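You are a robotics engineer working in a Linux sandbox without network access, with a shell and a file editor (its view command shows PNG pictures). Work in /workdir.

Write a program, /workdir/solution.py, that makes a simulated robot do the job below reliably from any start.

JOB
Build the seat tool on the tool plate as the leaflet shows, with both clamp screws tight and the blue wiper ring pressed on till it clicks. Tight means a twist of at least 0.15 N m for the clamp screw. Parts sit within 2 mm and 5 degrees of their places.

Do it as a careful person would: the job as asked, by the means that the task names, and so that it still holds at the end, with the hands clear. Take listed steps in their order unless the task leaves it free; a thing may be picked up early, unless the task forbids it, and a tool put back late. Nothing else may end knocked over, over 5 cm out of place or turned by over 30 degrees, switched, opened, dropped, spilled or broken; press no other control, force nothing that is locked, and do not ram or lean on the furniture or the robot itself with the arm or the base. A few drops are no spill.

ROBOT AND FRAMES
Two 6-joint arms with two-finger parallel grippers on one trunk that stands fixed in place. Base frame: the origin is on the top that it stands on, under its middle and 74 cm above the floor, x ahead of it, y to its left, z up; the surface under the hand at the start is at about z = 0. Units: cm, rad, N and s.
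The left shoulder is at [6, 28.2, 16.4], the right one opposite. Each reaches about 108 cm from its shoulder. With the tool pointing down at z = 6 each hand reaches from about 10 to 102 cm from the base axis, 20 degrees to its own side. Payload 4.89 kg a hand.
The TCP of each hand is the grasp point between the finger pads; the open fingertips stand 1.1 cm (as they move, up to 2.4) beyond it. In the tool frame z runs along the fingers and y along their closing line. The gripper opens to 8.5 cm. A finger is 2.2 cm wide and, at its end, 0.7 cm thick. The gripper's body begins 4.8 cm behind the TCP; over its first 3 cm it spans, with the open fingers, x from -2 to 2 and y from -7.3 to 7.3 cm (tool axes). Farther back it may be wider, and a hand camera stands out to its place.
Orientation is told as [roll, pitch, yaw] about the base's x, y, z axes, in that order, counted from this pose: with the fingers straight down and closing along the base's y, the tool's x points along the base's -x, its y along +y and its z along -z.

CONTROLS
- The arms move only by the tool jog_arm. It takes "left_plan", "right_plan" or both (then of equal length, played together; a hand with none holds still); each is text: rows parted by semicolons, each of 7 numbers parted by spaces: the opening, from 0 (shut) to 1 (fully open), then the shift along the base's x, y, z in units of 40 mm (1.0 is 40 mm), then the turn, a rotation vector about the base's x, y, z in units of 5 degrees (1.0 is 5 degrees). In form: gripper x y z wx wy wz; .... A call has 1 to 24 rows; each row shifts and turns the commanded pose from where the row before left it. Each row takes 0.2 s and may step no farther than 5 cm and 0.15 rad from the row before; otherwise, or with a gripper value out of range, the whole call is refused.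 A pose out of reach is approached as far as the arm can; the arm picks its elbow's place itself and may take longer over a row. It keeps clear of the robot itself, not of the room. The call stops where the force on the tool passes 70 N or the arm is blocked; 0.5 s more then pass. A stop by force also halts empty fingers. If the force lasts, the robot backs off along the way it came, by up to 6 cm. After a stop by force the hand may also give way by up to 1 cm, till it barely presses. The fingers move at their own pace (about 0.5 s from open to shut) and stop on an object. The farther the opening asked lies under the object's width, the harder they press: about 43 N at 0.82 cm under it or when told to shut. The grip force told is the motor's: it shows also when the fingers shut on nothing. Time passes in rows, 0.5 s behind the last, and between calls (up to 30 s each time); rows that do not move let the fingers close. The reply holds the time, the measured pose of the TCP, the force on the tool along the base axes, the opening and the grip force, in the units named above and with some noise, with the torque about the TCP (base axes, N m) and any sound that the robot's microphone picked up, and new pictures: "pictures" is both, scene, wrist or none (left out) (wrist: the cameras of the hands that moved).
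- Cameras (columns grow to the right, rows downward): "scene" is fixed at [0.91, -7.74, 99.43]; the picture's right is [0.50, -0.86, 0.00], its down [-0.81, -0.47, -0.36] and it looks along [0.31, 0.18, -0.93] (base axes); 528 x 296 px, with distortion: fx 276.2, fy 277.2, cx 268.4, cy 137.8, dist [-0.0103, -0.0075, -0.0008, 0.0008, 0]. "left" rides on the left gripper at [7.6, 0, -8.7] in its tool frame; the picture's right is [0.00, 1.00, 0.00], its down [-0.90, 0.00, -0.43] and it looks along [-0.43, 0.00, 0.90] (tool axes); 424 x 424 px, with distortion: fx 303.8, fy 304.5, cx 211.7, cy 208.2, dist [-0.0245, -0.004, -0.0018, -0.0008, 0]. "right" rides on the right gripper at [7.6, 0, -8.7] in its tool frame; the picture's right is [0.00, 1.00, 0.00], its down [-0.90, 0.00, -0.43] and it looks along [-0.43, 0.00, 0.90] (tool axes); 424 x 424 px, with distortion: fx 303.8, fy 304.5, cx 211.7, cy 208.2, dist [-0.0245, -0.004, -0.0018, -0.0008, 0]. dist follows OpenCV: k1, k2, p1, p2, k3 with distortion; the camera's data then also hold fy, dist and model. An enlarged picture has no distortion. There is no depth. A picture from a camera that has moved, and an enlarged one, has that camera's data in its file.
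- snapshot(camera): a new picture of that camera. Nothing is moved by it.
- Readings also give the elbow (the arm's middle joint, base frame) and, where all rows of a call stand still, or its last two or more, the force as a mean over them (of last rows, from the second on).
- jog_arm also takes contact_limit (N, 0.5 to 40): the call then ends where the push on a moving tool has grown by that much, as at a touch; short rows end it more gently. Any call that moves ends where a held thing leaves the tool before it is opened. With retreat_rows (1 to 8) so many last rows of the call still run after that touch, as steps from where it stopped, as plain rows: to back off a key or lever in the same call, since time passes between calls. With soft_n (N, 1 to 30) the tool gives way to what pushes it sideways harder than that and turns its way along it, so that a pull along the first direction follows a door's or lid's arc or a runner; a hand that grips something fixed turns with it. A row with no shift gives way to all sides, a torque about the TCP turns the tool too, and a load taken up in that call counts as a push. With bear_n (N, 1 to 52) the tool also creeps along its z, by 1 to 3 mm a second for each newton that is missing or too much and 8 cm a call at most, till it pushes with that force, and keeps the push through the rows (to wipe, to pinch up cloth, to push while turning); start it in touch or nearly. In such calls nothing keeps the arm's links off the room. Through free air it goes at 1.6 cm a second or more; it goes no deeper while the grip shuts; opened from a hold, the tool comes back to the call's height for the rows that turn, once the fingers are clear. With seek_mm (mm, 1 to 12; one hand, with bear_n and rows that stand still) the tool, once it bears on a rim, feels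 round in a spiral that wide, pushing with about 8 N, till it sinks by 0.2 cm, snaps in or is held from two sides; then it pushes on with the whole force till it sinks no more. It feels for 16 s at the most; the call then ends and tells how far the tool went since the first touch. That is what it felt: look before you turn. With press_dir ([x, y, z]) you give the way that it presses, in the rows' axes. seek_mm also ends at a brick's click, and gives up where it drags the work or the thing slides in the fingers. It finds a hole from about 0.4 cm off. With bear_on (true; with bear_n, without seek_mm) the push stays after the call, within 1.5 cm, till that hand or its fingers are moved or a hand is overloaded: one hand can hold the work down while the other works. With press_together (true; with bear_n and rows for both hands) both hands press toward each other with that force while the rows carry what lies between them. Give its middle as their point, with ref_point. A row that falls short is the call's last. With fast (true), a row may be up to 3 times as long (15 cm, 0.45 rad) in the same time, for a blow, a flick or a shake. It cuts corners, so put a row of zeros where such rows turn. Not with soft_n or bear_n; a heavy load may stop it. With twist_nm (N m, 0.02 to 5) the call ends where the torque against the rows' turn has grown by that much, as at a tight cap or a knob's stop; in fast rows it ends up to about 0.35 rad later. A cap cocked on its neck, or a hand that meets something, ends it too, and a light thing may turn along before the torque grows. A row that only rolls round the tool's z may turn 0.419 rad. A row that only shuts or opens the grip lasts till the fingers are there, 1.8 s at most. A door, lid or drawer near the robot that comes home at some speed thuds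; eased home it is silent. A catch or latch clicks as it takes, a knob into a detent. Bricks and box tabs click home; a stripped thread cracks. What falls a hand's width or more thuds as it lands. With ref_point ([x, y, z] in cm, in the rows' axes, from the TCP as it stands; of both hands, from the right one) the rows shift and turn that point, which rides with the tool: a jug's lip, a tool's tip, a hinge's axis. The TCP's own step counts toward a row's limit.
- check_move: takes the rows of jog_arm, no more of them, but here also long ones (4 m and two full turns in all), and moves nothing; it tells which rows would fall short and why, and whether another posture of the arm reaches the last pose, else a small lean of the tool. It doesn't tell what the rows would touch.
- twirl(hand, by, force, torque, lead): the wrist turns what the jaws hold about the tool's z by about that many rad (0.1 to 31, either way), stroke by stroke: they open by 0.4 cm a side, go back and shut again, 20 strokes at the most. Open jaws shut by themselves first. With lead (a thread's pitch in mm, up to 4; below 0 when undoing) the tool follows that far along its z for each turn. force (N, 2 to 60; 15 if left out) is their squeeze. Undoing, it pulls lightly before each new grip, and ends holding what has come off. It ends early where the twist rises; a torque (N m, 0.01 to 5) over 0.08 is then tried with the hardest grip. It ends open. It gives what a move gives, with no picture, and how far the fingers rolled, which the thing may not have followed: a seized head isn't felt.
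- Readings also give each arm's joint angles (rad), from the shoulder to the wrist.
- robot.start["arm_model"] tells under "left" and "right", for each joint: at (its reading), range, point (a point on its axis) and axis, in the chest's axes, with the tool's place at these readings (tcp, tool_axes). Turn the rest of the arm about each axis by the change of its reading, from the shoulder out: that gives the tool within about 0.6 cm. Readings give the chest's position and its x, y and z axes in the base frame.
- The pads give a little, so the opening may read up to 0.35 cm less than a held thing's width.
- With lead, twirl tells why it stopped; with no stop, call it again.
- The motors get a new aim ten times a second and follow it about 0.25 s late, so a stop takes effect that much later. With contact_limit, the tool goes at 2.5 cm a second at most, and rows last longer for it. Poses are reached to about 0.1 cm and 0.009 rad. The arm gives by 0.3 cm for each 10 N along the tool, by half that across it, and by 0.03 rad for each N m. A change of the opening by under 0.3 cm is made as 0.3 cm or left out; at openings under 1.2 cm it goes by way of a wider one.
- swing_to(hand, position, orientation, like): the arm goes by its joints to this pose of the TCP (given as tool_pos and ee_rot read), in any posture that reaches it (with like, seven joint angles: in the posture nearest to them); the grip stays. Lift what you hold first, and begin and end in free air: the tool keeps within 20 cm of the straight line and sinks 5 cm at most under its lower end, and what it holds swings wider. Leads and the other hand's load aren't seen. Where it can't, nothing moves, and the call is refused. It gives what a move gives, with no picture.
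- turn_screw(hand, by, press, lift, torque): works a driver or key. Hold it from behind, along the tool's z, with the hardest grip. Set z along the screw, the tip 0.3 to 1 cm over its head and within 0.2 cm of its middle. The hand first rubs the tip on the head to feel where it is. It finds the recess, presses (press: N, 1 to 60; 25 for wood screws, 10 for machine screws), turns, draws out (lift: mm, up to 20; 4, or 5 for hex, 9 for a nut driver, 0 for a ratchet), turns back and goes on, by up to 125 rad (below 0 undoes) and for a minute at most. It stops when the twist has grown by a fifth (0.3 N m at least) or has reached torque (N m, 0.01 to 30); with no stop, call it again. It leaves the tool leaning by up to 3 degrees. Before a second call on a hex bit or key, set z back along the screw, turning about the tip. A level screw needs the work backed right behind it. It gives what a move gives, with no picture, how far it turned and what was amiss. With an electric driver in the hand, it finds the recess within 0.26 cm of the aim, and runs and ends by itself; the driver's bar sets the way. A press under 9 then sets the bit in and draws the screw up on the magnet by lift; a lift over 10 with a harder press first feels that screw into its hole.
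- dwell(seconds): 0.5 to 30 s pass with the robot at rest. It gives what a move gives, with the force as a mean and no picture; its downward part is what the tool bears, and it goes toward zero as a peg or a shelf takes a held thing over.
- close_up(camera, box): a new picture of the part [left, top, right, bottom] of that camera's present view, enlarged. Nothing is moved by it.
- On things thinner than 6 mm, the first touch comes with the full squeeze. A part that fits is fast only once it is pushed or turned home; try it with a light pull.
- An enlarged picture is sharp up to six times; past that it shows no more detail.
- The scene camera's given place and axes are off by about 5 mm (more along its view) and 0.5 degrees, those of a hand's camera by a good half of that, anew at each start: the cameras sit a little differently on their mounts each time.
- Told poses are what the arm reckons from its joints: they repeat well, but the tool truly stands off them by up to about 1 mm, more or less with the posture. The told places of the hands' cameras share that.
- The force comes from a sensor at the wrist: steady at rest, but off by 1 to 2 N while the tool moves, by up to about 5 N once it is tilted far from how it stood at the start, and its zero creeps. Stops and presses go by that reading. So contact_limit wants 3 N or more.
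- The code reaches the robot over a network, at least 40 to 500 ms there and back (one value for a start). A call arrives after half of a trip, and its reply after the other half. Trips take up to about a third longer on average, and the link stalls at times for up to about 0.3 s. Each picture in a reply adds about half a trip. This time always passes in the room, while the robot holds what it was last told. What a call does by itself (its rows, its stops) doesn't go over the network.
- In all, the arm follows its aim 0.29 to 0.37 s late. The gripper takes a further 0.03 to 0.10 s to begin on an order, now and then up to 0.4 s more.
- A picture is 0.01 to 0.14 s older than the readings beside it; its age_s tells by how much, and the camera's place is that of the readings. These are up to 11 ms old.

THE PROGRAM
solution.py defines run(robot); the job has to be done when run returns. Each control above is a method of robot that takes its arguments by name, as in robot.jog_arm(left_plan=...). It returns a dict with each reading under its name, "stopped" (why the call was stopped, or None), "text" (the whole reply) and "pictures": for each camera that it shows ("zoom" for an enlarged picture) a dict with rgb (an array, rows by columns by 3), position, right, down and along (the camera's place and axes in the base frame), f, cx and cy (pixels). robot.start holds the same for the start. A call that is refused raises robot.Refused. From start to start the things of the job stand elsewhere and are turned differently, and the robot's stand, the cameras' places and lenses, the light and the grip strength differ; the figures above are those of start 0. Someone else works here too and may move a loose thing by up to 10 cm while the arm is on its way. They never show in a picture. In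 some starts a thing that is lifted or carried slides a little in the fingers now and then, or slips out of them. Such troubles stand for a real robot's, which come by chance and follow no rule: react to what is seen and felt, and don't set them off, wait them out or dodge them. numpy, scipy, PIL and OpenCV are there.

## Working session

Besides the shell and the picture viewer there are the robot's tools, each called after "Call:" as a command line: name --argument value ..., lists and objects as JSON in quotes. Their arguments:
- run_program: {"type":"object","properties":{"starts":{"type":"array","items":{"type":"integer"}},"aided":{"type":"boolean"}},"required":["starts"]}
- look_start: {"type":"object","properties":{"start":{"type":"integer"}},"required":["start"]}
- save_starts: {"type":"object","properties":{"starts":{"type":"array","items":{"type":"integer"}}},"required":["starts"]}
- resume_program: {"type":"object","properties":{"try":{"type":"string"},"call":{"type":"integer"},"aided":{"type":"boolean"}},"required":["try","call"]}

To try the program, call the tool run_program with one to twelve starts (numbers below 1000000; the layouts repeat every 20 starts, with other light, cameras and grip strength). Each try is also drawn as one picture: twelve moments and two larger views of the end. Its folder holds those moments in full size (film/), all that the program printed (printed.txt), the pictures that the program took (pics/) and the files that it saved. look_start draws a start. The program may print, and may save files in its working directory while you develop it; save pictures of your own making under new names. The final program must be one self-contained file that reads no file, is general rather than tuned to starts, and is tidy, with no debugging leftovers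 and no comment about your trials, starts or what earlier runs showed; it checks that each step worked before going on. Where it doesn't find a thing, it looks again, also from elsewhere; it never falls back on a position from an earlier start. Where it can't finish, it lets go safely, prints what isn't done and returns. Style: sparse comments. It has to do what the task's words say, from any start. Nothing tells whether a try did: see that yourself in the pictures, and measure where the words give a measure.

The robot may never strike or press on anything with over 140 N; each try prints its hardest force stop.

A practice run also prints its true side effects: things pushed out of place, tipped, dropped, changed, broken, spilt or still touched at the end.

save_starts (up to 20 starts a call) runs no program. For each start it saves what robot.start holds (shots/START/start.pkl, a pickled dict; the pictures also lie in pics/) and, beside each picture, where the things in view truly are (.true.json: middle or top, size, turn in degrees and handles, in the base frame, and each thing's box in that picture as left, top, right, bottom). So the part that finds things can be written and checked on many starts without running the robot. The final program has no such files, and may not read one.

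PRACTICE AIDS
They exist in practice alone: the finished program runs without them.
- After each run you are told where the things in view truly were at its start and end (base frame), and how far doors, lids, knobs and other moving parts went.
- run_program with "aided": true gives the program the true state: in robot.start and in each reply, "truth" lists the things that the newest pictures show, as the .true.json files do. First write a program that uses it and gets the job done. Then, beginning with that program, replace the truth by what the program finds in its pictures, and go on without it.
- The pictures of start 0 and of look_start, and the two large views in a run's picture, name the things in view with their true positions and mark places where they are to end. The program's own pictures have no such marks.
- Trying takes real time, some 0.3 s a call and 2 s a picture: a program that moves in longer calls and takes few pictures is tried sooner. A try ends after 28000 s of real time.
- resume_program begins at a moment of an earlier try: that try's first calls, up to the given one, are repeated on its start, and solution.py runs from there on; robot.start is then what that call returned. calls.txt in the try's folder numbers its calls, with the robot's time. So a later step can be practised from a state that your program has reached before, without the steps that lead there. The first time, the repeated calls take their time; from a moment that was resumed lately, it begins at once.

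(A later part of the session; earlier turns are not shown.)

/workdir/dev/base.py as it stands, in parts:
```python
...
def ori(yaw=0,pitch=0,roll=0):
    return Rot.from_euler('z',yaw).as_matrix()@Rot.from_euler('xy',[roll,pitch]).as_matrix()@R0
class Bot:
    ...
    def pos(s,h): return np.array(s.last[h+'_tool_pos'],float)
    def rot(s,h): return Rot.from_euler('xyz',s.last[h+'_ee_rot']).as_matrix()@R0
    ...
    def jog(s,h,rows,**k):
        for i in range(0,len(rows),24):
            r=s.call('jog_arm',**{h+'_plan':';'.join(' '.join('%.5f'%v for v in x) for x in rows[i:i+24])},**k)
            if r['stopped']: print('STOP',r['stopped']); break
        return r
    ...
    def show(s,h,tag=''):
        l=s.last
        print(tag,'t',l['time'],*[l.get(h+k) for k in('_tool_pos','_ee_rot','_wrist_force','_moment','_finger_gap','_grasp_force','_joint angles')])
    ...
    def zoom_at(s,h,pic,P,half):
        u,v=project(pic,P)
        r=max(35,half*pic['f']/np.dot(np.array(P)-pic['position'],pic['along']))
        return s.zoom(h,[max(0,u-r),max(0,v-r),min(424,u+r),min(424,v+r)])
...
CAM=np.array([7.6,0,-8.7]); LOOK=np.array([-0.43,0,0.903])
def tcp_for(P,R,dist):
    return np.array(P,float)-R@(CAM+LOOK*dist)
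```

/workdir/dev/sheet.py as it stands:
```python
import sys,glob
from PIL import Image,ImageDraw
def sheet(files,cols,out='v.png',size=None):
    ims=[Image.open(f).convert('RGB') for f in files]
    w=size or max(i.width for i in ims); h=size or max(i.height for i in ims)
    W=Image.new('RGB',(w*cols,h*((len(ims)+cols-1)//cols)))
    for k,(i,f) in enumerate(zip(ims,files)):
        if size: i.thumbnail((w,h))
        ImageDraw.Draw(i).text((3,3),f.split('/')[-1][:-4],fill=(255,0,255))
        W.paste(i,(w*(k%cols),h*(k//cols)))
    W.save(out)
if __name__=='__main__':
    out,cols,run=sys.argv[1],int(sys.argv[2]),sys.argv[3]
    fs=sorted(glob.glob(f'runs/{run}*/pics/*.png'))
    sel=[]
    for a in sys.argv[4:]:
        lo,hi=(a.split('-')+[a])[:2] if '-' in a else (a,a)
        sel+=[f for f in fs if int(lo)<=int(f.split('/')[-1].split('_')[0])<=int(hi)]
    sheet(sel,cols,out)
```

Call:
run_program --starts '[0]' --aided true

```text
start 0: the program ran to its end; ended at 8 s after 20 calls; force stops 0; side effects: none; picture: runs/004_start0/film.png
truly, at the start (base frame, cm): tool plate middle [21.0, 3.4, 1.4], turned 64.0 degrees; bronze guide bush middle [28.1, 20.6, 3.0], turned -89.0 degrees; oval clamp middle [21.0, 28.5, 1.8], turned -89.0 degrees; seat mandrel middle [28.7, -14.3, 4.4], turned -95.0 degrees; brass setting ring middle [21.3, -21.7, 1.6], turned -95.0 degrees; blue wiper ring middle [22.0, -13.8, 1.0], turned -95.0 degrees; seat tool leaflet middle [49.6, -5.7, 13.3], turned -95.0 degrees; yellow hex key middle [28.4, 30.2, 6.2], turned -89.0 degrees
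truly, at the end (base frame, cm): tool plate middle [21.0, 3.4, 1.4], turned 64.0 degrees; bronze guide bush middle [28.1, 20.6, 3.0], turned -89.0 degrees; oval clamp middle [21.0, 28.5, 1.8], turned -89.0 degrees; seat mandrel middle [28.7, -14.3, 4.4], turned -95.0 degrees; brass setting ring middle [21.3, -21.7, 1.6], turned -95.0 degrees; clamp screw middle [23.3, 20.5, 2.0], turned -89.0 degrees; blue wiper ring middle [22.0, -13.8, 1.0], turned -95.0 degrees; yellow hex key middle [28.4, 30.2, 6.2], turned -89.0 degrees; bush tray middle [24.4, 25.8, 2.4], turned -89.0 degrees; seat tool leaflet middle [49.6, -5.7, 13.3], turned -95.0 degrees
t_elbow', 'right_tool_pos', 'right_ee_rot', 'right_wrist_force', 'right_moment', 'right_finger_gap', 'right_grasp_force', 'right_joint angles', 'right_elbow', "left joints allow a turn about the tool's z of", 'chest position', 'chest axes', 'truth', 'pictures'])
 t 7.6 [18.68, 28.49, 18.78] [-0.04, -0.141, -0.215] [0.8, -0.1, 0.1] [0.02, 0.11, -0.01] 8.53 0.0 [-0.19, -1.243, 0.0, 2.517, 1.388, 1.478, -0.403]
[15.11687719 35.46122503 16.59778796]
['time: 7.6', "left hand out of reach, approached as far as the arm can: row 3 (row 3: the arm would meet the robot's body; short by 1.6 cm and 0.14 rad)", "left joints allow a turn about the tool's z of: [0.0, -0.349]"] dict_keys(['stopped', 'text', 'time', 'left_tool_pos', 'left_ee_rot', 'left_wrist_force', 'left_moment', 'left_finger_gap', 'left_grasp_force', 'left_joint angles', 'left_elbow', 'left hand out of reach, approached as far as the arm can', 'right_tool_pos', 'right_ee_rot', 'right_wrist_force', 'right_moment', 'right_finger_gap', 'right_grasp_force', 'right_joint angles', 'right_elbow', "left joints allow a turn about the tool's z of", 'chest position', 'chest axes',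 'truth', 'pictures'])
[{'name': 'tool plate', 'centre': [21.0, 3.4, 1.4], 'size': [16.0, 10.4, 2.8], 'yaw': 64.0, 'tilt': 0, 'foot_top_z': [0.0, 2.8]}, {'name': 'bronze guide bush', 'centre': [28.1, 20.6, 3.0], 'size': [4.8, 4.8, 5.0], 'yaw': -89.0, 'tilt': 0, 'foot_top_z': [0.5, 5.5]}, {'name': 'oval clamp', 'centre': [21.0, 28.5, 1.8], 'size': [10.1, 5.7, 1.0], 'yaw': -89.0, 'tilt': 0, 'foot_top_z': [1.3, 2.3]}, {'name': 'seat mandrel', 'centre': [28.7, -14.3, 4.4], 'size': [3.6, 3.6, 7.8], 'yaw': -95.0, 'tilt': 0, 'foot_top_z': [0.5, 8.3]}, {'name': 'brass setting ring', 'centre': [21.3, -21.7, 1.6], 'size': [3.4, 3.4, 0.8], 'yaw': -95.0, 'tilt': 0, 'foot_top_z': [1.2, 2.0]}, {'name': 'clamp screw', 'centre': [23.3, 20.5, 2.0], 'size': [1.3, 1.3, 3.0], 'yaw': -89.0, 'tilt': 0, 'foot_top_z': [0.5, 3.5]}, {'name': 'blue wiper ring', 'centre': [22.0, -13.8, 1.0], 'size': [4.4, 4.4, 1.0], 'yaw': -95.0, 'tilt': 0, 'foot_top_z': [0.5, 1.5]}, {'name': 'yellow hex key', 'centre': [28.4, 30.2, 6.2], 'size': [8.4, 1.6, 11.4], 'yaw': -89.0, 'tilt': 0, 'foot_top_z': [0.5, 11.9]}, {'name': 'bush tray', 'centre': [24.4, 25.8, 2.4], 'size': [19.0, 15.0, 4.7], 'yaw': -89.0, 'tilt': 0, 'foot_top_z': [0.0, 4.7]}, {'name': 'seat tool leaflet', 'centre': [49.6, -5.7, 13.3], 'size': [42.0, 19.3, 26.5], 'yaw': -95.0, 'tilt': 0, 'foot_top_z': [0.0, 26.5]}]
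```

View /workdir/runs/003_start0/film.png

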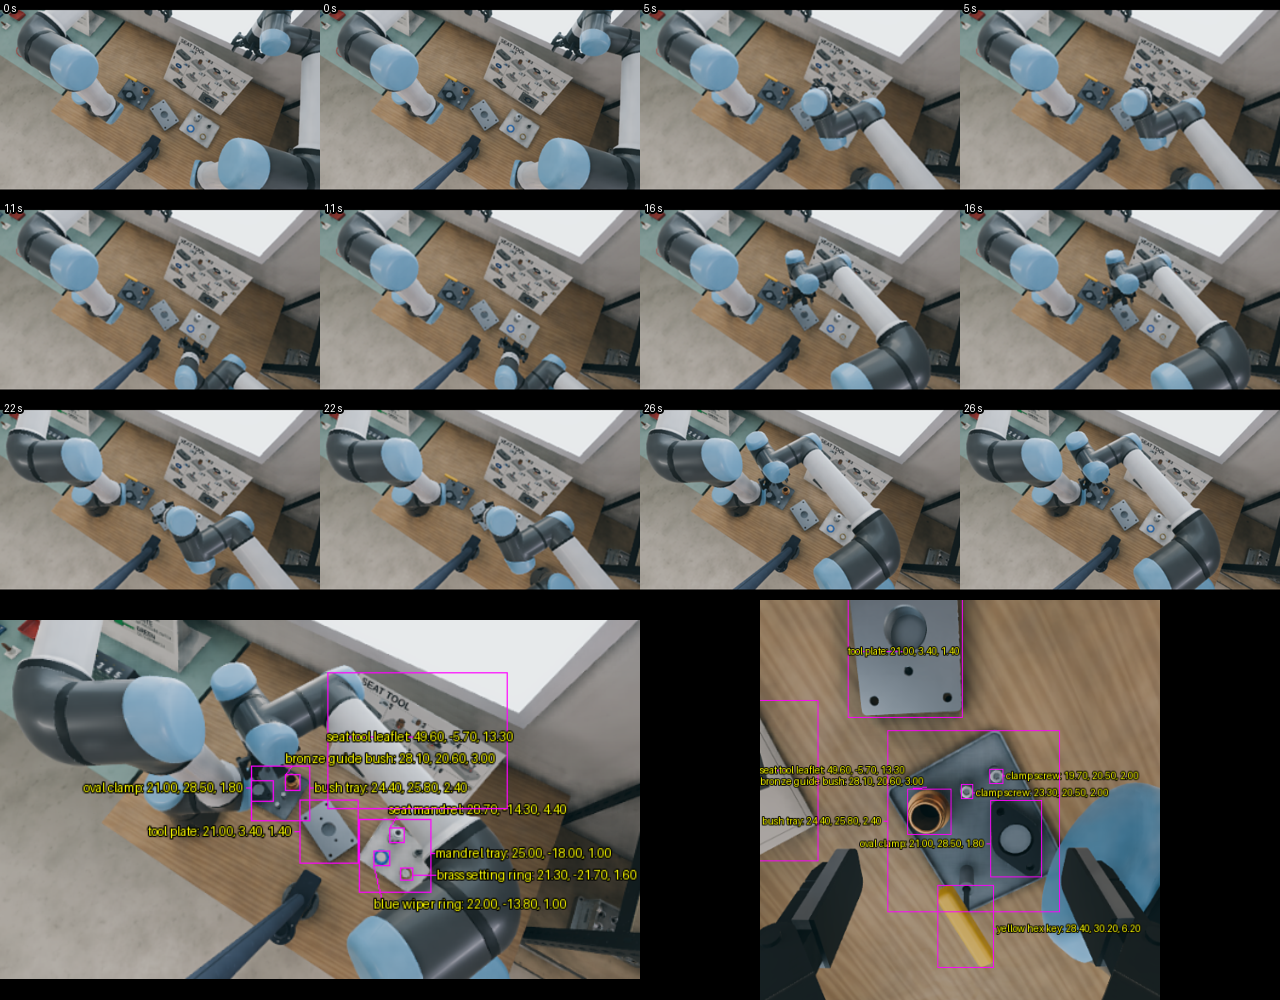

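```bash
cd /workdir; cut -c1-330 runs/004_start0/printed.txt | head -12; python3 dev/sheet.py v.png 5 004 1-30
```

```text
/workdir/runs/004_start0 ['.link', 'solution.py', 'printed.txt', 'pics'] True
 t 3.7 [27.5, 25.81, 21.91] [-0.004, 0.443, -0.003] [0.5, 0.5, -0.8] [0.01, 0.11, 0.07] 8.53 0.1 [0.084, -0.34, 0.0, 2.128, 1.344, 1.532, 0.073]
[27.53784295 25.8        21.89586225]
['time: 3.7', "left joints allow a turn about the tool's z of: [3.142, -2.967]"] dict_keys(['stopped', 'text', 'time', 'left_tool_pos', 'left_ee_rot', 'left_wrist_force', 'left_moment', 'left_finger_gap', 'left_grasp_force', 'left_joint angles', 'left_elbow', 'right_tool_pos', 'right_ee_rot', 'right_wrist_force', 'right_moment',
 t 5.8 [20.1, 25.83, 19.63] [0.002, 0.0, 0.0] [1.0, -0.1, 0.4] [0.02, 0.14, 0.0] 8.53 0.0 [0.18, -0.867, 0.0, 2.44, 1.573, 1.573, 0.18]
[20.06  25.8   19.584]
['time: 5.8', "left joints allow a turn about the tool's z of: [3.142, -2.793]"] dict_keys(['stopped', 'text', 'time', 'left_tool_pos', 'left_ee_rot', 'left_wrist_force', 'left_moment', 'left_finger_gap', 'left_grasp_force', 'left_joint angles', 'left_elbow', 'right_tool_pos', 'right_ee_rot', 'right_wrist_force', 'right_moment',
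 t 7.6 [18.68, 28.49, 18.78] [-0.04, -0.141, -0.215] [0.8, -0.1, 0.1] [0.02, 0.11, -0.01] 8.53 0.0 [-0.19, -1.243, 0.0, 2.517, 1.388, 1.478, -0.403]
[15.11687719 35.46122503 16.59778796]
['time: 7.6', "left hand out of reach, approached as far as the arm can: row 3 (row 3: the arm would meet the robot's body; short by 1.6 cm and 0.14 rad)", "left joints allow a turn about the tool's z of: [0.0, -0.349]"] dict_keys(['stopped', 'text', 'time', 'left_tool_pos', 'left_ee_rot', 'left_wrist_force', 'left_moment', 'lef
[{'name': 'tool plate', 'centre': [21.0, 3.4, 1.4], 'size': [16.0, 10.4, 2.8], 'yaw': 64.0, 'tilt': 0, 'foot_top_z': [0.0, 2.8]}, {'name': 'bronze guide bush', 'centre': [28.1, 20.6, 3.0], 'size': [4.8, 4.8, 5.0], 'yaw': -89.0, 'tilt': 0, 'foot_top_z': [0.5, 5.5]}, {'name': 'oval clamp', 'centre': [21.0, 28.5, 1.8], 'size': [10.
```

View /workdir/v.png

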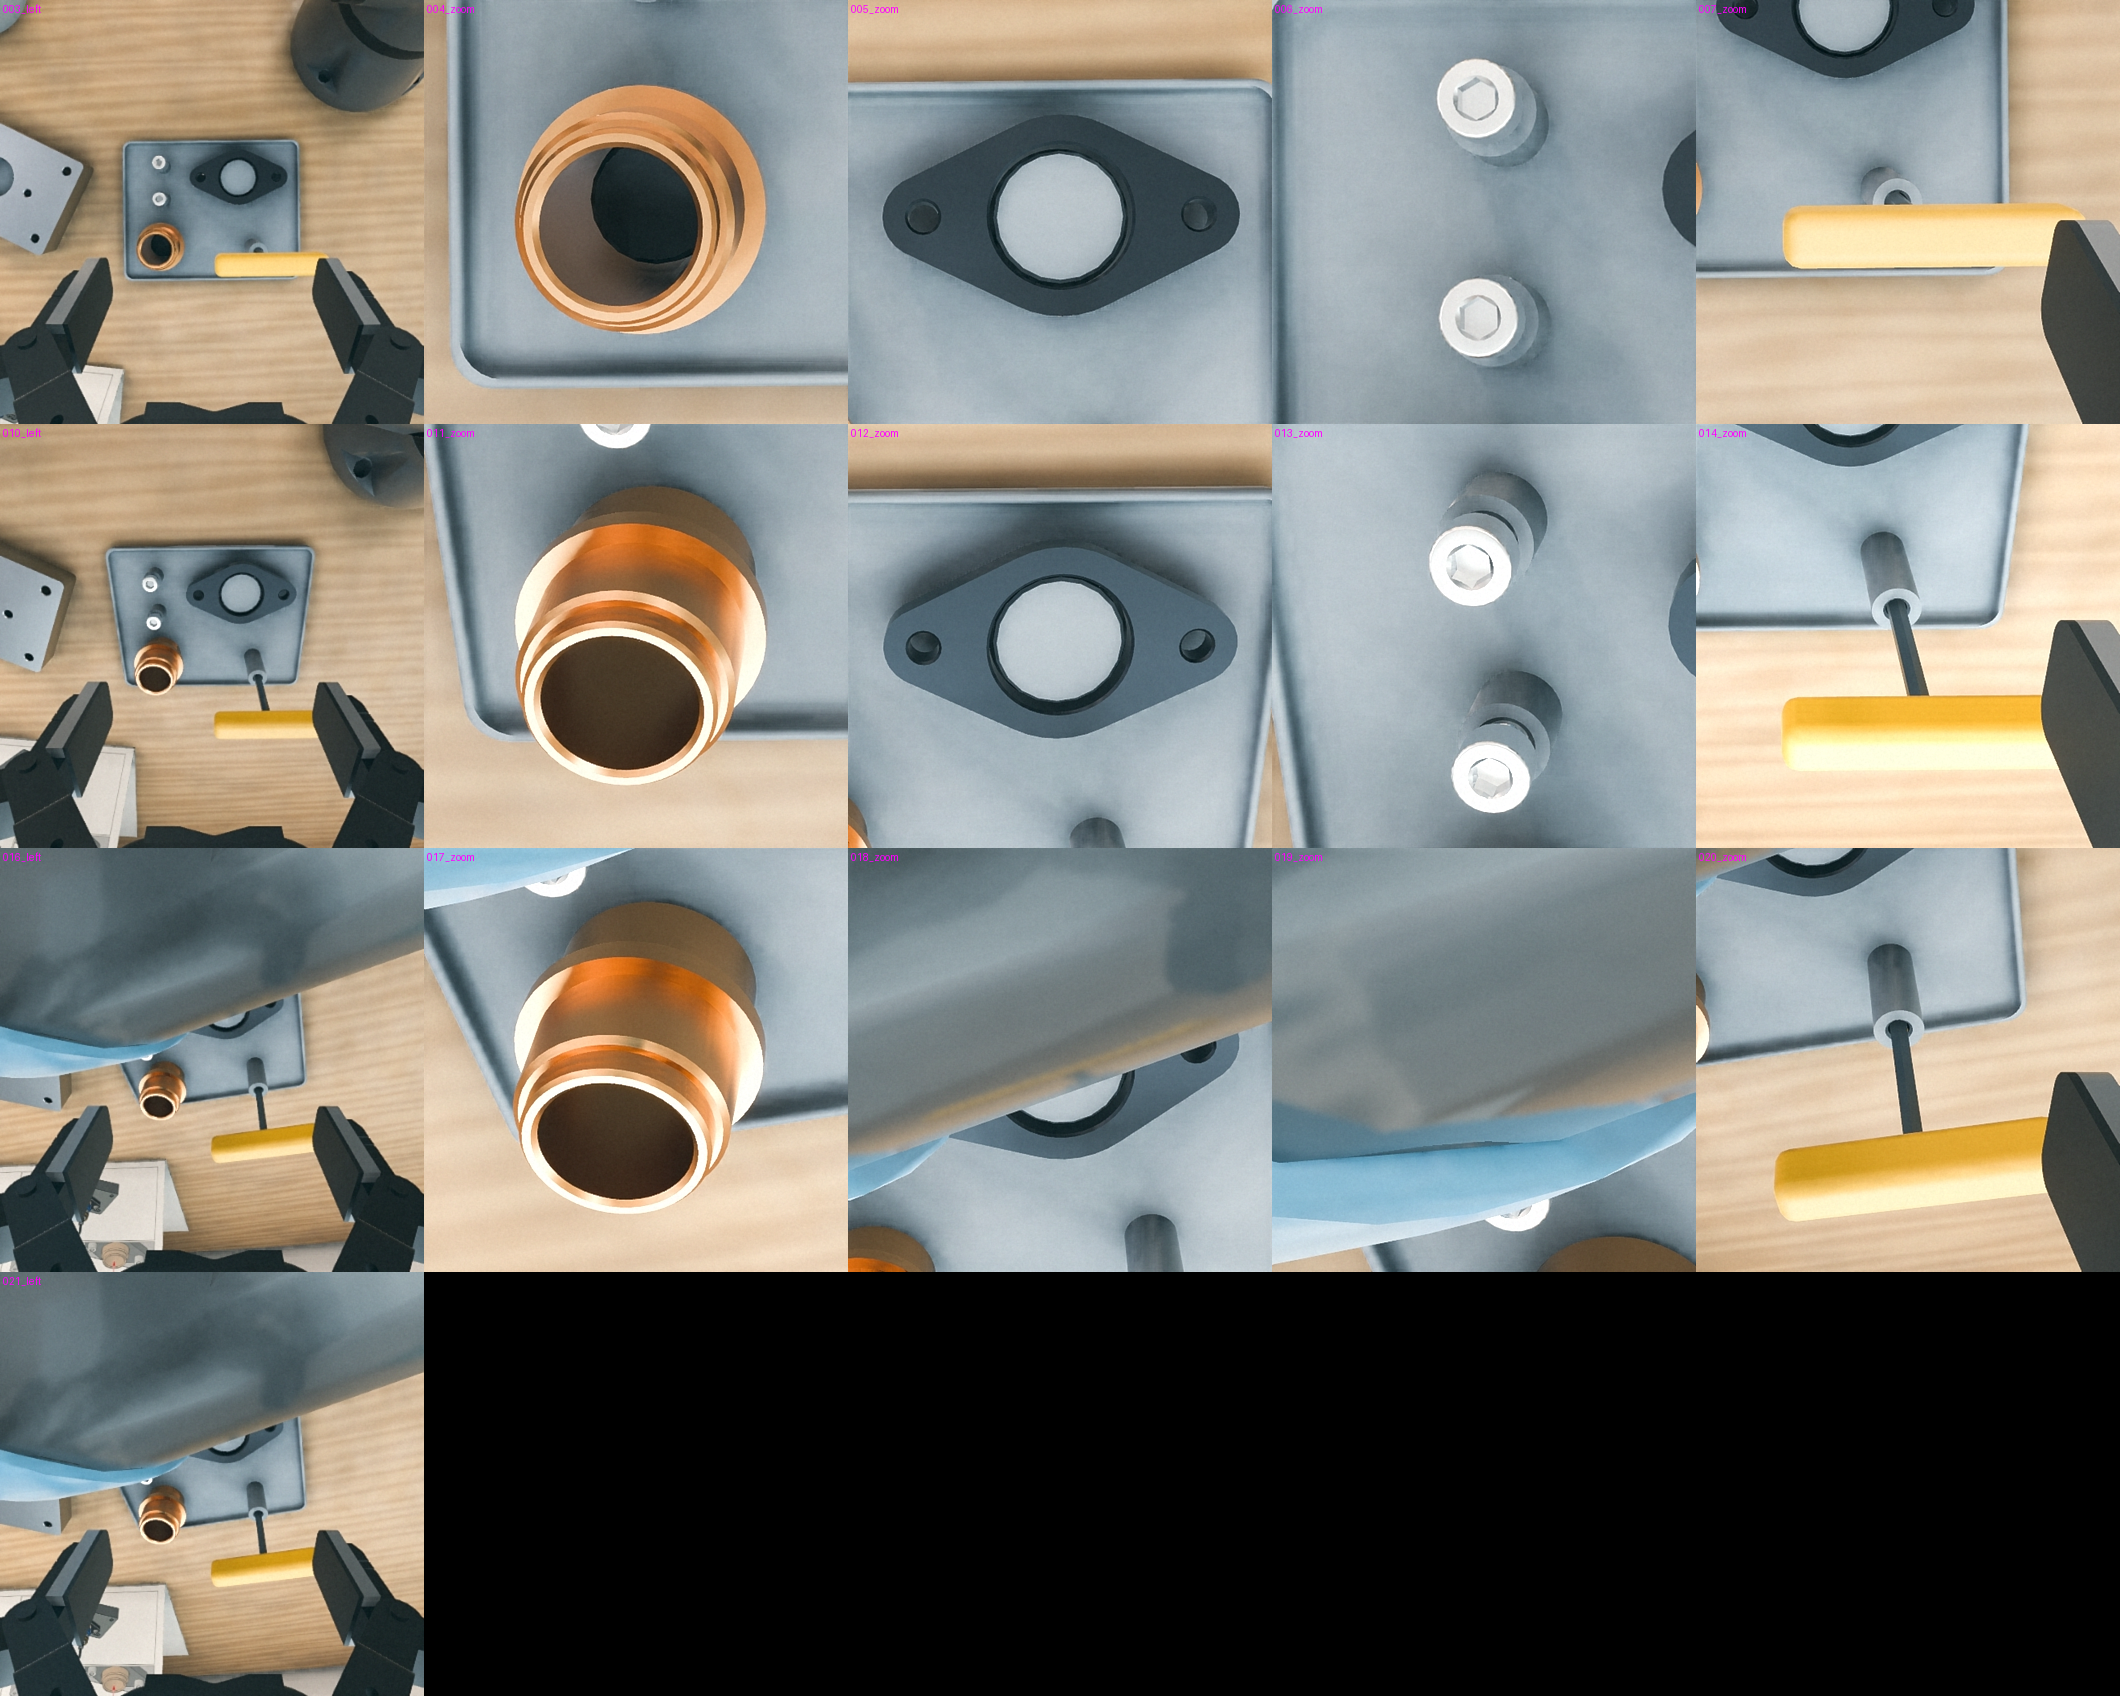

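```bash
cd /workdir
cat > dev/e1.py <<'E'
def run(robot):
    b=Bot(robot)
    def go(h,p,R):
        dp=np.array(p,float)-b.pos(h); rv=Rot.from_matrix(R@b.rot(h).T).as_rotvec()
        r=b.jog(h,b.rows(h,dp,rv)+[[b.grip[h],0,0,0,0,0,0]]*2)
        bad=[l for l in r['text'].split('\n') if 'out of reach' in l]
        print(h,'err',np.round(b.pos(h)-p,2),np.round(Rot.from_matrix(b.rot(h)@R.T).as_rotvec(),3),bad)
    def zoom(h,P,half,tag):
        Rt=b.rot(h); pic={'position':b.pos(h)+Rt@CAM,'right':Rt[:,1],'down':Rt@[-0.903,0,-0.43],'along':Rt@LOOK,'f':304,'cx':212,'cy':208}
        z=b.zoom_at(h,pic,P,half)
        data.append((h,tag,z,dict(pos=b.pos(h),rot=b.rot(h))))
    data=[]
    PL=np.array([21,3.4,2.8])
    h='right'
    go(h,[30,-15,37],ori())
    go(h,PL+[0,0,14],ori())
    for i in range(3):
        b.jog(h,[[1,0,0,0,0,0,0]]*2); b.show(h)
    for d in (0.02,0.02,0.05,0.1,-0.02,-0.02,-0.05,-0.1):
        b.jog(h,[[1,d/4,d/4,0,0,0,0],[1,0,0,0,0,0,0]]); b.show(h,str(d))
    def plate(h):
        for yaw,pitch,off in ((0,0,[0,0,14]),(1.3,0,[0,0,14]),(-1.3,0,[0,0,14]),(0,0,[4,4,20]),(0,0,[5,-3,10]),(0.3,0.44,[3,0,12]),(0.6,-0.4,[-3,-3,12])):
            go(h,PL+off,ori(yaw,pitch)); zoom(h,PL,9.5,'plate')
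            if pitch: zoom(h,PL,4.6,'bore')
    plate(h)
    go(h,[25,-18,20],ori())
    parts=(([28.7,-14.3,4.4],4.6,'mandrel'),([28.1,-22.3,3.6],3.7,'pin'),([21.3,-21.7,1.6],2.3,'ring'),([22,-13.8,1],2.8,'wiper'))
    for yaw,pitch,d in ((0,0.44,24),(0,0,22),(0.5,-0.75,24),(2.2,-0.3,24),(-1.0,-0.1,24)):
        R=ori(yaw,pitch); go(h,[25,-18,24],R); go(h,tcp_for([25,-18,4],R,d),R)
        for P,hf,t in parts: zoom(h,P,hf,t)
        go(h,[25,-18,24],R)
    go(h,[35,-45,30],ori())
    h='left'
    go(h,[30,20,37],ori())
    plate(h)
    parts=(([28.1,20.6,3],3.6,'bush'),([21,28.5,1.8],5.6,'clamp'),([21.5,20.5,2],3.2,'screw'),([28.4,30.2,6.2],7,'key'))
    go(h,[24,18,26],ori())
    for yaw,pitch,d in ((0,0.44,29),(0.8,0,26),(1.57,-0.7,27),(2.4,-0.6,27),(1.57,0,27)):
        R=ori(yaw,pitch); go(h,[26,18,26],R); go(h,tcp_for([25,24,4],R,d),R)
        for P,hf,t in parts: zoom(h,P,hf,t)
        go(h,[26,18,26],R)
    pickle.dump(data,open('data.pkl','wb'))
    for P in ([21.1,33.1,2.3],[20.9,30.4,2.3],[28.4,35,11],[19.5,25.3,3]):
        for yaw in (-1.57,0,0.8,1.17,1.57,2.4):
            for pitch in (0,-0.3):
                go_to=np.array(P)+[0,0,14]
                rv=Rot.from_matrix(ori(yaw,pitch)@b.rot(h).T).as_rotvec()
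                rows=[[1,0,0,0,*np.degrees(rv)/5],[1,*(go_to-b.pos(h))/4,0,0,0],[1,0,0,-14/4,0,0,0]]
                r=robot.check_move(left_plan=';'.join(' '.join('%.4f'%v for v in x) for x in rows))
                print(P,yaw,pitch,r['text'][:170].replace('\n',' | '))
E
cat dev/base.py dev/e1.py > solution.py
```

```text
(no output)
```

Call:
run_program --starts '[0]'

```text
start 0: the program crashed; ended at 54 s after 49 calls; force stops 0; side effects: none; picture: runs/005_start0/film.png
truly, at the start (base frame, cm): tool plate middle [21.0, 3.4, 1.4], turned 64.0 degrees; bronze guide bush middle [28.1, 20.6, 3.0], turned -89.0 degrees; oval clamp middle [21.0, 28.5, 1.8], turned -89.0 degrees; seat mandrel middle [28.7, -14.3, 4.4], turned -95.0 degrees; brass setting ring middle [21.3, -21.7, 1.6], turned -95.0 degrees; blue wiper ring middle [22.0, -13.8, 1.0], turned -95.0 degrees; seat tool leaflet middle [49.6, -5.7, 13.3], turned -95.0 degrees; yellow hex key middle [28.4, 30.2, 6.2], turned -89.0 degrees
truly, at the end (base frame, cm): tool plate middle [21.0, 3.4, 1.4], turned 64.0 degrees; bronze guide bush middle [28.1, 20.6, 3.0], turned -89.0 degrees; oval clamp middle [21.0, 28.5, 1.8], turned -89.0 degrees; seat mandrel middle [28.7, -14.3, 4.4], turned -95.0 degrees; pilot pin middle [28.1, -22.3, 3.6], turned -95.0 degrees; blue wiper ring middle [22.0, -13.8, 1.0], turned -95.0 degrees; mandrel tray middle [25.0, -18.0, 1.0], turned -95.0 degrees; seat tool leaflet middle [49.6, -5.7, 13.3], turned -95.0 degrees; yellow hex key middle [28.4, 30.2, 6.2], turned -89.0 degrees
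] [-0.5, 0.3, -0.3] [-0.05, -0.09, -0.02] 8.53 0.1 [0.969, 0.03, 0.0, 2.014, 2.044, 1.571, 0.97]
-0.05 t 16.3 [21.12, 3.63, 16.86] [0.0, 0.0, -0.002] [-0.7, 0.2, -0.3] [-0.04, -0.12, -0.01] 8.53 0.0 [0.969, 0.03, 0.0, 2.014, 2.044, 1.571, 0.97]
-0.1 t 17.4 [20.94, 3.42, 16.85] [0.0, 0.0, -0.002] [-0.1, 1.1, 0.0] [-0.17, -0.02, -0.02] 8.53 0.0 [0.969, 0.024, 0.0, 2.019, 2.044, 1.571, 0.97]
right err [0.07 0.08 0.02] [0.    0.    0.007] []
right err [-0.1  -0.03 -0.05] [ 0.001  0.002 -0.003] []
right err [ 0.1  -0.01 -0.03] [-0.002  0.001 -0.002] []
right err [ 0.03 -0.07 -0.07] [ 0.    -0.002  0.002] []
right err [-0.06 -0.01  0.1 ] [-0.     0.002  0.001] []
right err [0.09 0.   0.04] [-0.004  0.001  0.002] []
right err [ 0.    0.05 -0.07] [0.002 0.004 0.002] []
right err [-0.09 -0.04 -0.05] [ 0.002 -0.002  0.   ] []
right err [ 0.09 -0.01  0.06] [-0.     0.002  0.002] []
right err [-0.02  0.02 -0.03] [-0.     0.002  0.002] []
right err [ 0.06 -0.03 -0.01] [ 0.002 -0.002  0.001] []
right err [-0.07 -0.02  0.  ] [-0.002  0.002 -0.002] []
right err [0.   0.07 0.  ] [ 0.002 -0.004 -0.002] []
right err [-0.01 -0.01  0.  ] [ 0.     0.    -0.002] []
right err [ 0.01 -0.03 -0.01] [-0.004 -0.004  0.001] []
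right err [7.37 4.03 9.57] [-0.003 -0.006  0.001] ["right hand out of reach, approached as far as the arm can: row 2 (row 2: the arm would meet the robot's body; short by 2.9 cm and 0.0 rad)"]
Traceback (most recent call last):
  File "solution.py", line 77, in run
    for P,hf,t in parts: zoom(h,P,hf,t)
                         ~~~~^^^^^^^^^^
  File "solution.py", line 57, in zoom
    z=b.zoom_at(h,pic,P,half)
  File "solution.py", line 40, in zoom_at
    return s.zoom(h,[max(0,u-r),max(0,v-r),min(424,u+r),min(424,v+r)])
           ~~~~~~^^^^^^^^^^^^^^^^^^^^^^^^^^^^^^^^^^^^^^^^^^^^^^^^^^^^^
  File "solution.py", line 36, in zoom
    def zoom(s,h,box): return s.r.close_up(camera=h,box=[int(round(v)) for v in box])['pictures']['zoom']
                              ~~~~~~~~~~~~^^^^^^^^^^^^^^^^^^^^^^^^^^^^^^^^^^^^^^^^^^^
Refused: -57 is not a number from 0 to 424
```

```bash
cd /workdir; head -14 runs/005_start0/printed.txt | cut -c1-200
```

```text
right err [ 0.03 -0.06  0.  ] [ 0.     0.    -0.002] []
right err [-0.03  0.05  0.06] [ 0.     0.    -0.002] []
 t 6.4 [20.97, 3.45, 16.86] [0.0, 0.0, -0.002] [-0.1, 0.1, -0.3] [-0.02, -0.02, 0.0] 8.53 0.0 [0.969, 0.024, 0.0, 2.019, 2.044, 1.571, 0.97]
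 t 7.5 [20.97, 3.45, 16.86] [0.0, 0.0, -0.002] [-0.2, 0.1, 0.0] [-0.02, -0.03, 0.0] 8.53 0.1 [0.969, 0.024, 0.0, 2.019, 2.044, 1.571, 0.97]
 t 8.6 [20.97, 3.45, 16.86] [0.0, 0.0, -0.002] [-0.2, 0.0, -0.3] [-0.01, -0.04, 0.01] 8.53 0.0 [0.969, 0.024, 0.0, 2.019, 2.044, 1.571, 0.97]
0.02 t 9.7 [20.97, 3.45, 16.86] [0.0, 0.0, -0.002] [-0.3, -0.1, -0.3] [0.02, -0.04, 0.01] 8.53 0.1 [0.969, 0.024, 0.0, 2.019, 2.044, 1.571, 0.97]
0.02 t 10.8 [20.97, 3.45, 16.86] [0.0, 0.0, -0.002] [-0.3, -0.1, -0.3] [0.02, -0.07, 0.01] 8.53 0.1 [0.969, 0.024, 0.0, 2.019, 2.044, 1.571, 0.97]
0.05 t 11.9 [21.08, 3.52, 16.85] [0.0, 0.0, -0.002] [-0.5, 0.0, 0.0] [0.0, -0.1, 0.0] 8.53 0.1 [0.969, 0.026, 0.0, 2.016, 2.044, 1.571, 0.969]
0.1 t 13.0 [21.18, 3.69, 16.86] [0.0, 0.0, -0.002] [-0.5, -0.3, -0.4] [0.02, -0.09, 0.0] 8.53 0.0 [0.969, 0.031, 0.0, 2.012, 2.044, 1.571, 0.969]
-0.02 t 14.1 [21.17, 3.69, 16.86] [0.0, 0.0, -0.002] [-0.7, -0.4, -0.1] [0.03, -0.12, 0.0] 8.53 0.0 [0.969, 0.031, 0.0, 2.012, 2.044, 1.571, 0.969]
-0.02 t 15.2 [21.11, 3.63, 16.86] [0.0, 0.0, -0.002] [-0.5, 0.3, -0.3] [-0.05, -0.09, -0.02] 8.53 0.1 [0.969, 0.03, 0.0, 2.014, 2.044, 1.571, 0.97]
-0.05 t 16.3 [21.12, 3.63, 16.86] [0.0, 0.0, -0.002] [-0.7, 0.2, -0.3] [-0.04, -0.12, -0.01] 8.53 0.0 [0.969, 0.03, 0.0, 2.014, 2.044, 1.571, 0.97]
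-0.1 t 17.4 [20.94, 3.42, 16.85] [0.0, 0.0, -0.002] [-0.1, 1.1, 0.0] [-0.17, -0.02, -0.02] 8.53 0.0 [0.969, 0.024, 0.0, 2.019, 2.044, 1.571, 0.97]
right err [0.07 0.08 0.02] [0.    0.    0.007] []
```

```bash
cd /workdir; python3 - <<'E'
s=open('dev/e1.py').read()
s=s.replace("""        z=b.zoom_at(h,pic,P,half)
""","""        try: z=b.zoom_at(h,pic,P,half)
        except robot.Refused: return
""")
a=s.index("    for i in range(3):"); e=s.index("    def plate(h)")
s=s[:a]+s[e:]
s=s.replace("(0.5,-0.75,24),(2.2,-0.3,24),(-1.0,-0.1,24)","(-1.0,-0.7,24),(1.4,-0.1,24),(-2.0,-0.3,24)")
s=s.replace("go(h,[25,-18,24],R); go(h,tcp_for([25,-18,4],R,d),R)","go(h,[28,-14,24],R); go(h,tcp_for([25,-18,4],R,d),R)").replace("go(h,[25,-18,24],R)","go(h,[28,-14,24],R)")
s=s.replace("        print(h,'err'","        if bad: print(h,'err'")
open('dev/e1.py','w').write(s)
E
cat dev/base.py dev/e1.py > solution.py
```

```text
(no output)
```

Call:
run_program --starts '[0]' --aided true

```text
start 0: the program ran to its end; ended at 122 s after 156 calls; force stops 0; side effects: none; picture: runs/006_start0/film.png
truly, at the start (base frame, cm): tool plate middle [21.0, 3.4, 1.4], turned 64.0 degrees; bronze guide bush middle [28.1, 20.6, 3.0], turned -89.0 degrees; oval clamp middle [21.0, 28.5, 1.8], turned -89.0 degrees; seat mandrel middle [28.7, -14.3, 4.4], turned -95.0 degrees; brass setting ring middle [21.3, -21.7, 1.6], turned -95.0 degrees; blue wiper ring middle [22.0, -13.8, 1.0], turned -95.0 degrees; seat tool leaflet middle [49.6, -5.7, 13.3], turned -95.0 degrees; yellow hex key middle [28.4, 30.2, 6.2], turned -89.0 degrees
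truly, at the end (base frame, cm): tool plate middle [21.0, 3.4, 1.4], turned 64.0 degrees; bronze guide bush middle [28.1, 20.6, 3.0], turned -89.0 degrees; oval clamp middle [21.0, 28.5, 1.8], turned -89.0 degrees; seat mandrel middle [28.7, -14.3, 4.4], turned -95.0 degrees; pilot pin middle [28.1, -22.3, 3.6], turned -95.0 degrees; brass setting ring middle [21.3, -21.7, 1.6], turned -95.0 degrees; blue wiper ring middle [22.0, -13.8, 1.0], turned -95.0 degrees; yellow hex key middle [28.4, 30.2, 6.2], turned -89.0 degrees; mandrel tray middle [25.0, -18.0, 1.0], turned -95.0 degrees; bush tray middle [24.4, 25.8, 2.4], turned -89.0 degrees; seat tool leaflet middle [49.6, -5.7, 13.3], turned -95.0 degrees
se from here; it does with
[28.4, 35, 11] 0 0 every row is in reach
[28.4, 35, 11] 0 -0.3 left hand would fall short: row 3 (row 3: the arm would meet the robot's body; short by 6.0 cm and 0.0 rad; no clear posture reaches the last pose from here; it does with
[28.4, 35, 11] 0.8 0 every row is in reach
[28.4, 35, 11] 0.8 -0.3 every row is in reach
[28.4, 35, 11] 1.17 0 every row is in reach
[28.4, 35, 11] 1.17 -0.3 every row is in reach
[28.4, 35, 11] 1.57 0 every row is in reach
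[28.4, 35, 11] 1.57 -0.3 every row is in reach
[28.4, 35, 11] 2.4 0 every row is in reach
[28.4, 35, 11] 2.4 -0.3 every row is in reach
[19.5, 25.3, 3] -1.57 0 left hand would fall short: row 3 (row 3: the arm would meet the robot's body; short by 3.2 cm and 0.0 rad; no clear posture reaches the last pose from here; it does with
[19.5, 25.3, 3] -1.57 -0.3 left hand would fall short: row 2, 3 (row 2: the arm would meet the robot's body; short by 3.2 cm and 0.0 rad; no clear posture reaches the last pose from here; it does w
[19.5, 25.3, 3] 0 0 left hand would fall short: row 3 (row 3: the arm would meet the robot's body; short by 8.5 cm and 0.0 rad; no clear posture reaches the last pose from here; it does with
[19.5, 25.3, 3] 0 -0.3 left hand would fall short: row 3 (row 3: the arm would meet the robot's body; short by 12.1 cm and 0.0 rad; another posture of the arm reaches the last pose)
[19.5, 25.3, 3] 0.8 0 left hand would fall short: row 3 (row 3: the arm would meet the robot's body; short by 3.2 cm and 0.0 rad; no clear posture reaches the last pose from here; it does with
[19.5, 25.3, 3] 0.8 -0.3 left hand would fall short: row 3 (row 3: the arm would meet the robot's body; short by 3.1 cm and 0.0 rad; no clear posture reaches the last pose from here; it does with
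[19.5, 25.3, 3] 1.17 0 left hand would fall short: row 3 (row 3: the arm would meet the robot's body; short by 3.2 cm and 0.0 rad; no clear posture reaches the last pose from here; it does with
[19.5, 25.3, 3] 1.17 -0.3 every row is in reach
[19.5, 25.3, 3] 1.57 0 left hand would fall short: row 3 (row 3: the arm would meet the robot's body; short by 3.2 cm and 0.0 rad; no clear posture reaches the last pose from here; it does with
[19.5, 25.3, 3] 1.57 -0.3 every row is in reach
[19.5, 25.3, 3] 2.4 0 left hand would fall short: row 3 (row 3: the arm would meet the robot's body; short by 3.1 cm and 0.0 rad; no clear posture reaches the last pose from here; it does with
[19.5, 25.3, 3] 2.4 -0.3 every row is in reach
```

```bash
cd /workdir; cut -c1-175 runs/006_start0/printed.txt | head -44
```

```text
right err [-0.07  0.06 -0.02] [-0.021 -0.067 -0.654] ['right hand out of reach, approached as far as the arm can: row 17 (row 17: joint 6 at its end (1 is at the shoulder); sh
right err [ 0.21 -1.7   8.28] [-0.021 -0.068 -0.645] ['right hand out of reach, approached as far as the arm can: row 1 (row 1: joint 6 at its end (1 is at the shoulder); shor
right err [-0.19  0.26 -0.14] [-0.026 -0.073 -0.644] ['right hand out of reach, approached as far as the arm can: row 1 (row 1: joint 6 at its end (1 is at the shoulder); shor
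right err [-7.18 31.25 -6.14] [-0.333 -0.185 -2.634] ['right hand out of reach, approached as far as the arm can: row 1 (row 1: joint 6 at its end (1 is at the shoulder); shor
left err [0.28 1.72 3.02] [0.003 0.    0.003] ['left hand out of reach, approached as far as the arm can: row 4 (row 4: the arm would meet the other arm; short by 3.5 cm and 0
[21.1, 33.1, 2.3] -1.57 0 left hand would fall short: row 2, 3 (row 2: the arm would meet the robot's body; short by 3.5 cm and 0.0 rad; no clear posture reaches the last pose
[21.1, 33.1, 2.3] -1.57 -0.3 left hand would fall short: row 2, 3 (row 2: the arm would meet the robot's body; short by 8.4 cm and 0.0 rad; no clear posture reaches the last p
[21.1, 33.1, 2.3] 0 0 left hand would fall short: row 3 (row 3: the arm would meet the robot's body; short by 13.6 cm and 0.0 rad; no clear posture reaches the last pose from 
[21.1, 33.1, 2.3] 0 -0.3 left hand would fall short: row 2, 3 (row 2: the arm would meet the robot's body; short by 4.5 cm and 0.0 rad; no clear posture reaches the last pose 
[21.1, 33.1, 2.3] 0.8 0 left hand would fall short: row 3 (row 3: the arm would meet the robot's body; short by 13.3 cm and 0.0 rad; no clear posture reaches the last pose fro
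[21.1, 33.1, 2.3] 0.8 -0.3 left hand would fall short: row 3 (row 3: the arm would meet the robot's body; short by 12.7 cm and 0.0 rad; another posture of the arm reaches the 
[21.1, 33.1, 2.3] 1.17 0 left hand would fall short: row 2, 3 (row 2: the arm would meet the robot's body; short by 2.3 cm and 0.0 rad; no clear posture reaches the last pose 
[21.1, 33.1, 2.3] 1.17 -0.3 left hand would fall short: row 3 (row 3: the arm would meet the robot's body; short by 6.7 cm and 0.0 rad; another posture of the arm reaches the 
[21.1, 33.1, 2.3] 1.57 0 left hand would fall short: row 2, 3 (row 2: the arm would meet the robot's body; short by 3.3 cm and 0.0 rad; no clear posture reaches the last pose 
[21.1, 33.1, 2.3] 1.57 -0.3 left hand would fall short: row 3 (row 3: the arm would meet the robot's body; short by 3.9 cm and 0.0 rad; no clear posture reaches the last pose 
[21.1, 33.1, 2.3] 2.4 0 left hand would fall short: row 2, 3 (row 2: the arm would meet the robot's body; short by 2.3 cm and 0.0 rad; no clear posture reaches the last pose f
[21.1, 33.1, 2.3] 2.4 -0.3 every row is in reach
[20.9, 30.4, 2.3] -1.57 0 left hand would fall short: row 2, 3 (row 2: the arm would meet the robot's body; short by 1.7 cm and 0.0 rad; no clear posture reaches the last pose
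[20.9, 30.4, 2.3] -1.57 -0.3 left hand would fall short: row 2, 3 (row 2: the arm would meet the robot's body; short by 6.5 cm and 0.0 rad; no clear posture reaches the last p
[20.9, 30.4, 2.3] 0 0 left hand would fall short: row 3 (row 3: the arm would meet the robot's body; short by 13.0 cm and 0.0 rad; no clear posture reaches the last pose from 
[20.9, 30.4, 2.3] 0 -0.3 left hand would fall short: row 2, 3 (row 2: the arm would meet the robot's body; short by 2.7 cm and 0.0 rad; no clear posture reaches the last pose 
[20.9, 30.4, 2.3] 0.8 0 left hand would fall short: row 3 (row 3: the arm would meet the robot's body; short by 10.6 cm and 0.0 rad; no clear posture reaches the last pose fro
[20.9, 30.4, 2.3] 0.8 -0.3 left hand would fall short: row 3 (row 3: the arm would meet the robot's body; short by 7.6 cm and 0.0 rad; another posture of the arm reaches the l
[20.9, 30.4, 2.3] 1.17 0 left hand would fall short: row 2, 3 (row 2: the arm would meet the robot's body; short by 1.0 cm and 0.0 rad; another posture of the arm reaches the 
[20.9, 30.4, 2.3] 1.17 -0.3 left hand would fall short: row 3 (row 3: the arm would meet the robot's body; short by 5.0 cm and 0.0 rad; another posture of the arm reaches the 
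[20.9, 30.4, 2.3] 1.57 0 left hand would fall short: row 2, 3 (row 2: the arm would meet the robot's body; short by 1.6 cm and 0.0 rad; no clear posture reaches the last pose 
[20.9, 30.4, 2.3] 1.57 -0.3 left hand would fall short: row 3 (row 3: the arm would meet the robot's body; short by 1.6 cm and 0.0 rad; no clear posture reaches the last pose 
[20.9, 30.4, 2.3] 2.4 0 left hand would fall short: row 3 (row 3: the arm would meet the robot's body; short by 13.9 cm and 0.0 rad; another posture of the arm reaches the las
[20.9, 30.4, 2.3] 2.4 -0.3 every row is in reach
[28.4, 35, 11] -1.57 0 every row is in reach
[28.4, 35, 11] -1.57 -0.3 left hand would fall short: row 3 (row 3: the arm would meet the robot's body; short by 5.4 cm and 0.0 rad; no clear posture reaches the last pose fr
[28.4, 35, 11] 0 0 every row is in reach
[28.4, 35, 11] 0 -0.3 left hand would fall short: row 3 (row 3: the arm would meet the robot's body; short by 6.0 cm and 0.0 rad; no clear posture reaches the last pose from h
[28.4, 35, 11] 0.8 0 every row is in reach
[28.4, 35, 11] 0.8 -0.3 every row is in reach
[28.4, 35, 11] 1.17 0 every row is in reach
[28.4, 35, 11] 1.17 -0.3 every row is in reach
[28.4, 35, 11] 1.57 0 every row is in reach
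[28.4, 35, 11] 1.57 -0.3 every row is in reach
[28.4, 35, 11] 2.4 0 every row is in reach
[28.4, 35, 11] 2.4 -0.3 every row is in reach
[19.5, 25.3, 3] -1.57 0 left hand would fall short: row 3 (row 3: the arm would meet the robot's body; short by 3.2 cm and 0.0 rad; no clear posture reaches the last pose from
[19.5, 25.3, 3] -1.57 -0.3 left hand would fall short: row 2, 3 (row 2: the arm would meet the robot's body; short by 3.2 cm and 0.0 rad; no clear posture reaches the last pos
[19.5, 25.3, 3] 0 0 left hand would fall short: row 3 (row 3: the arm would meet the robot's body; short by 8.5 cm and 0.0 rad; no clear posture reaches the last pose from her
```

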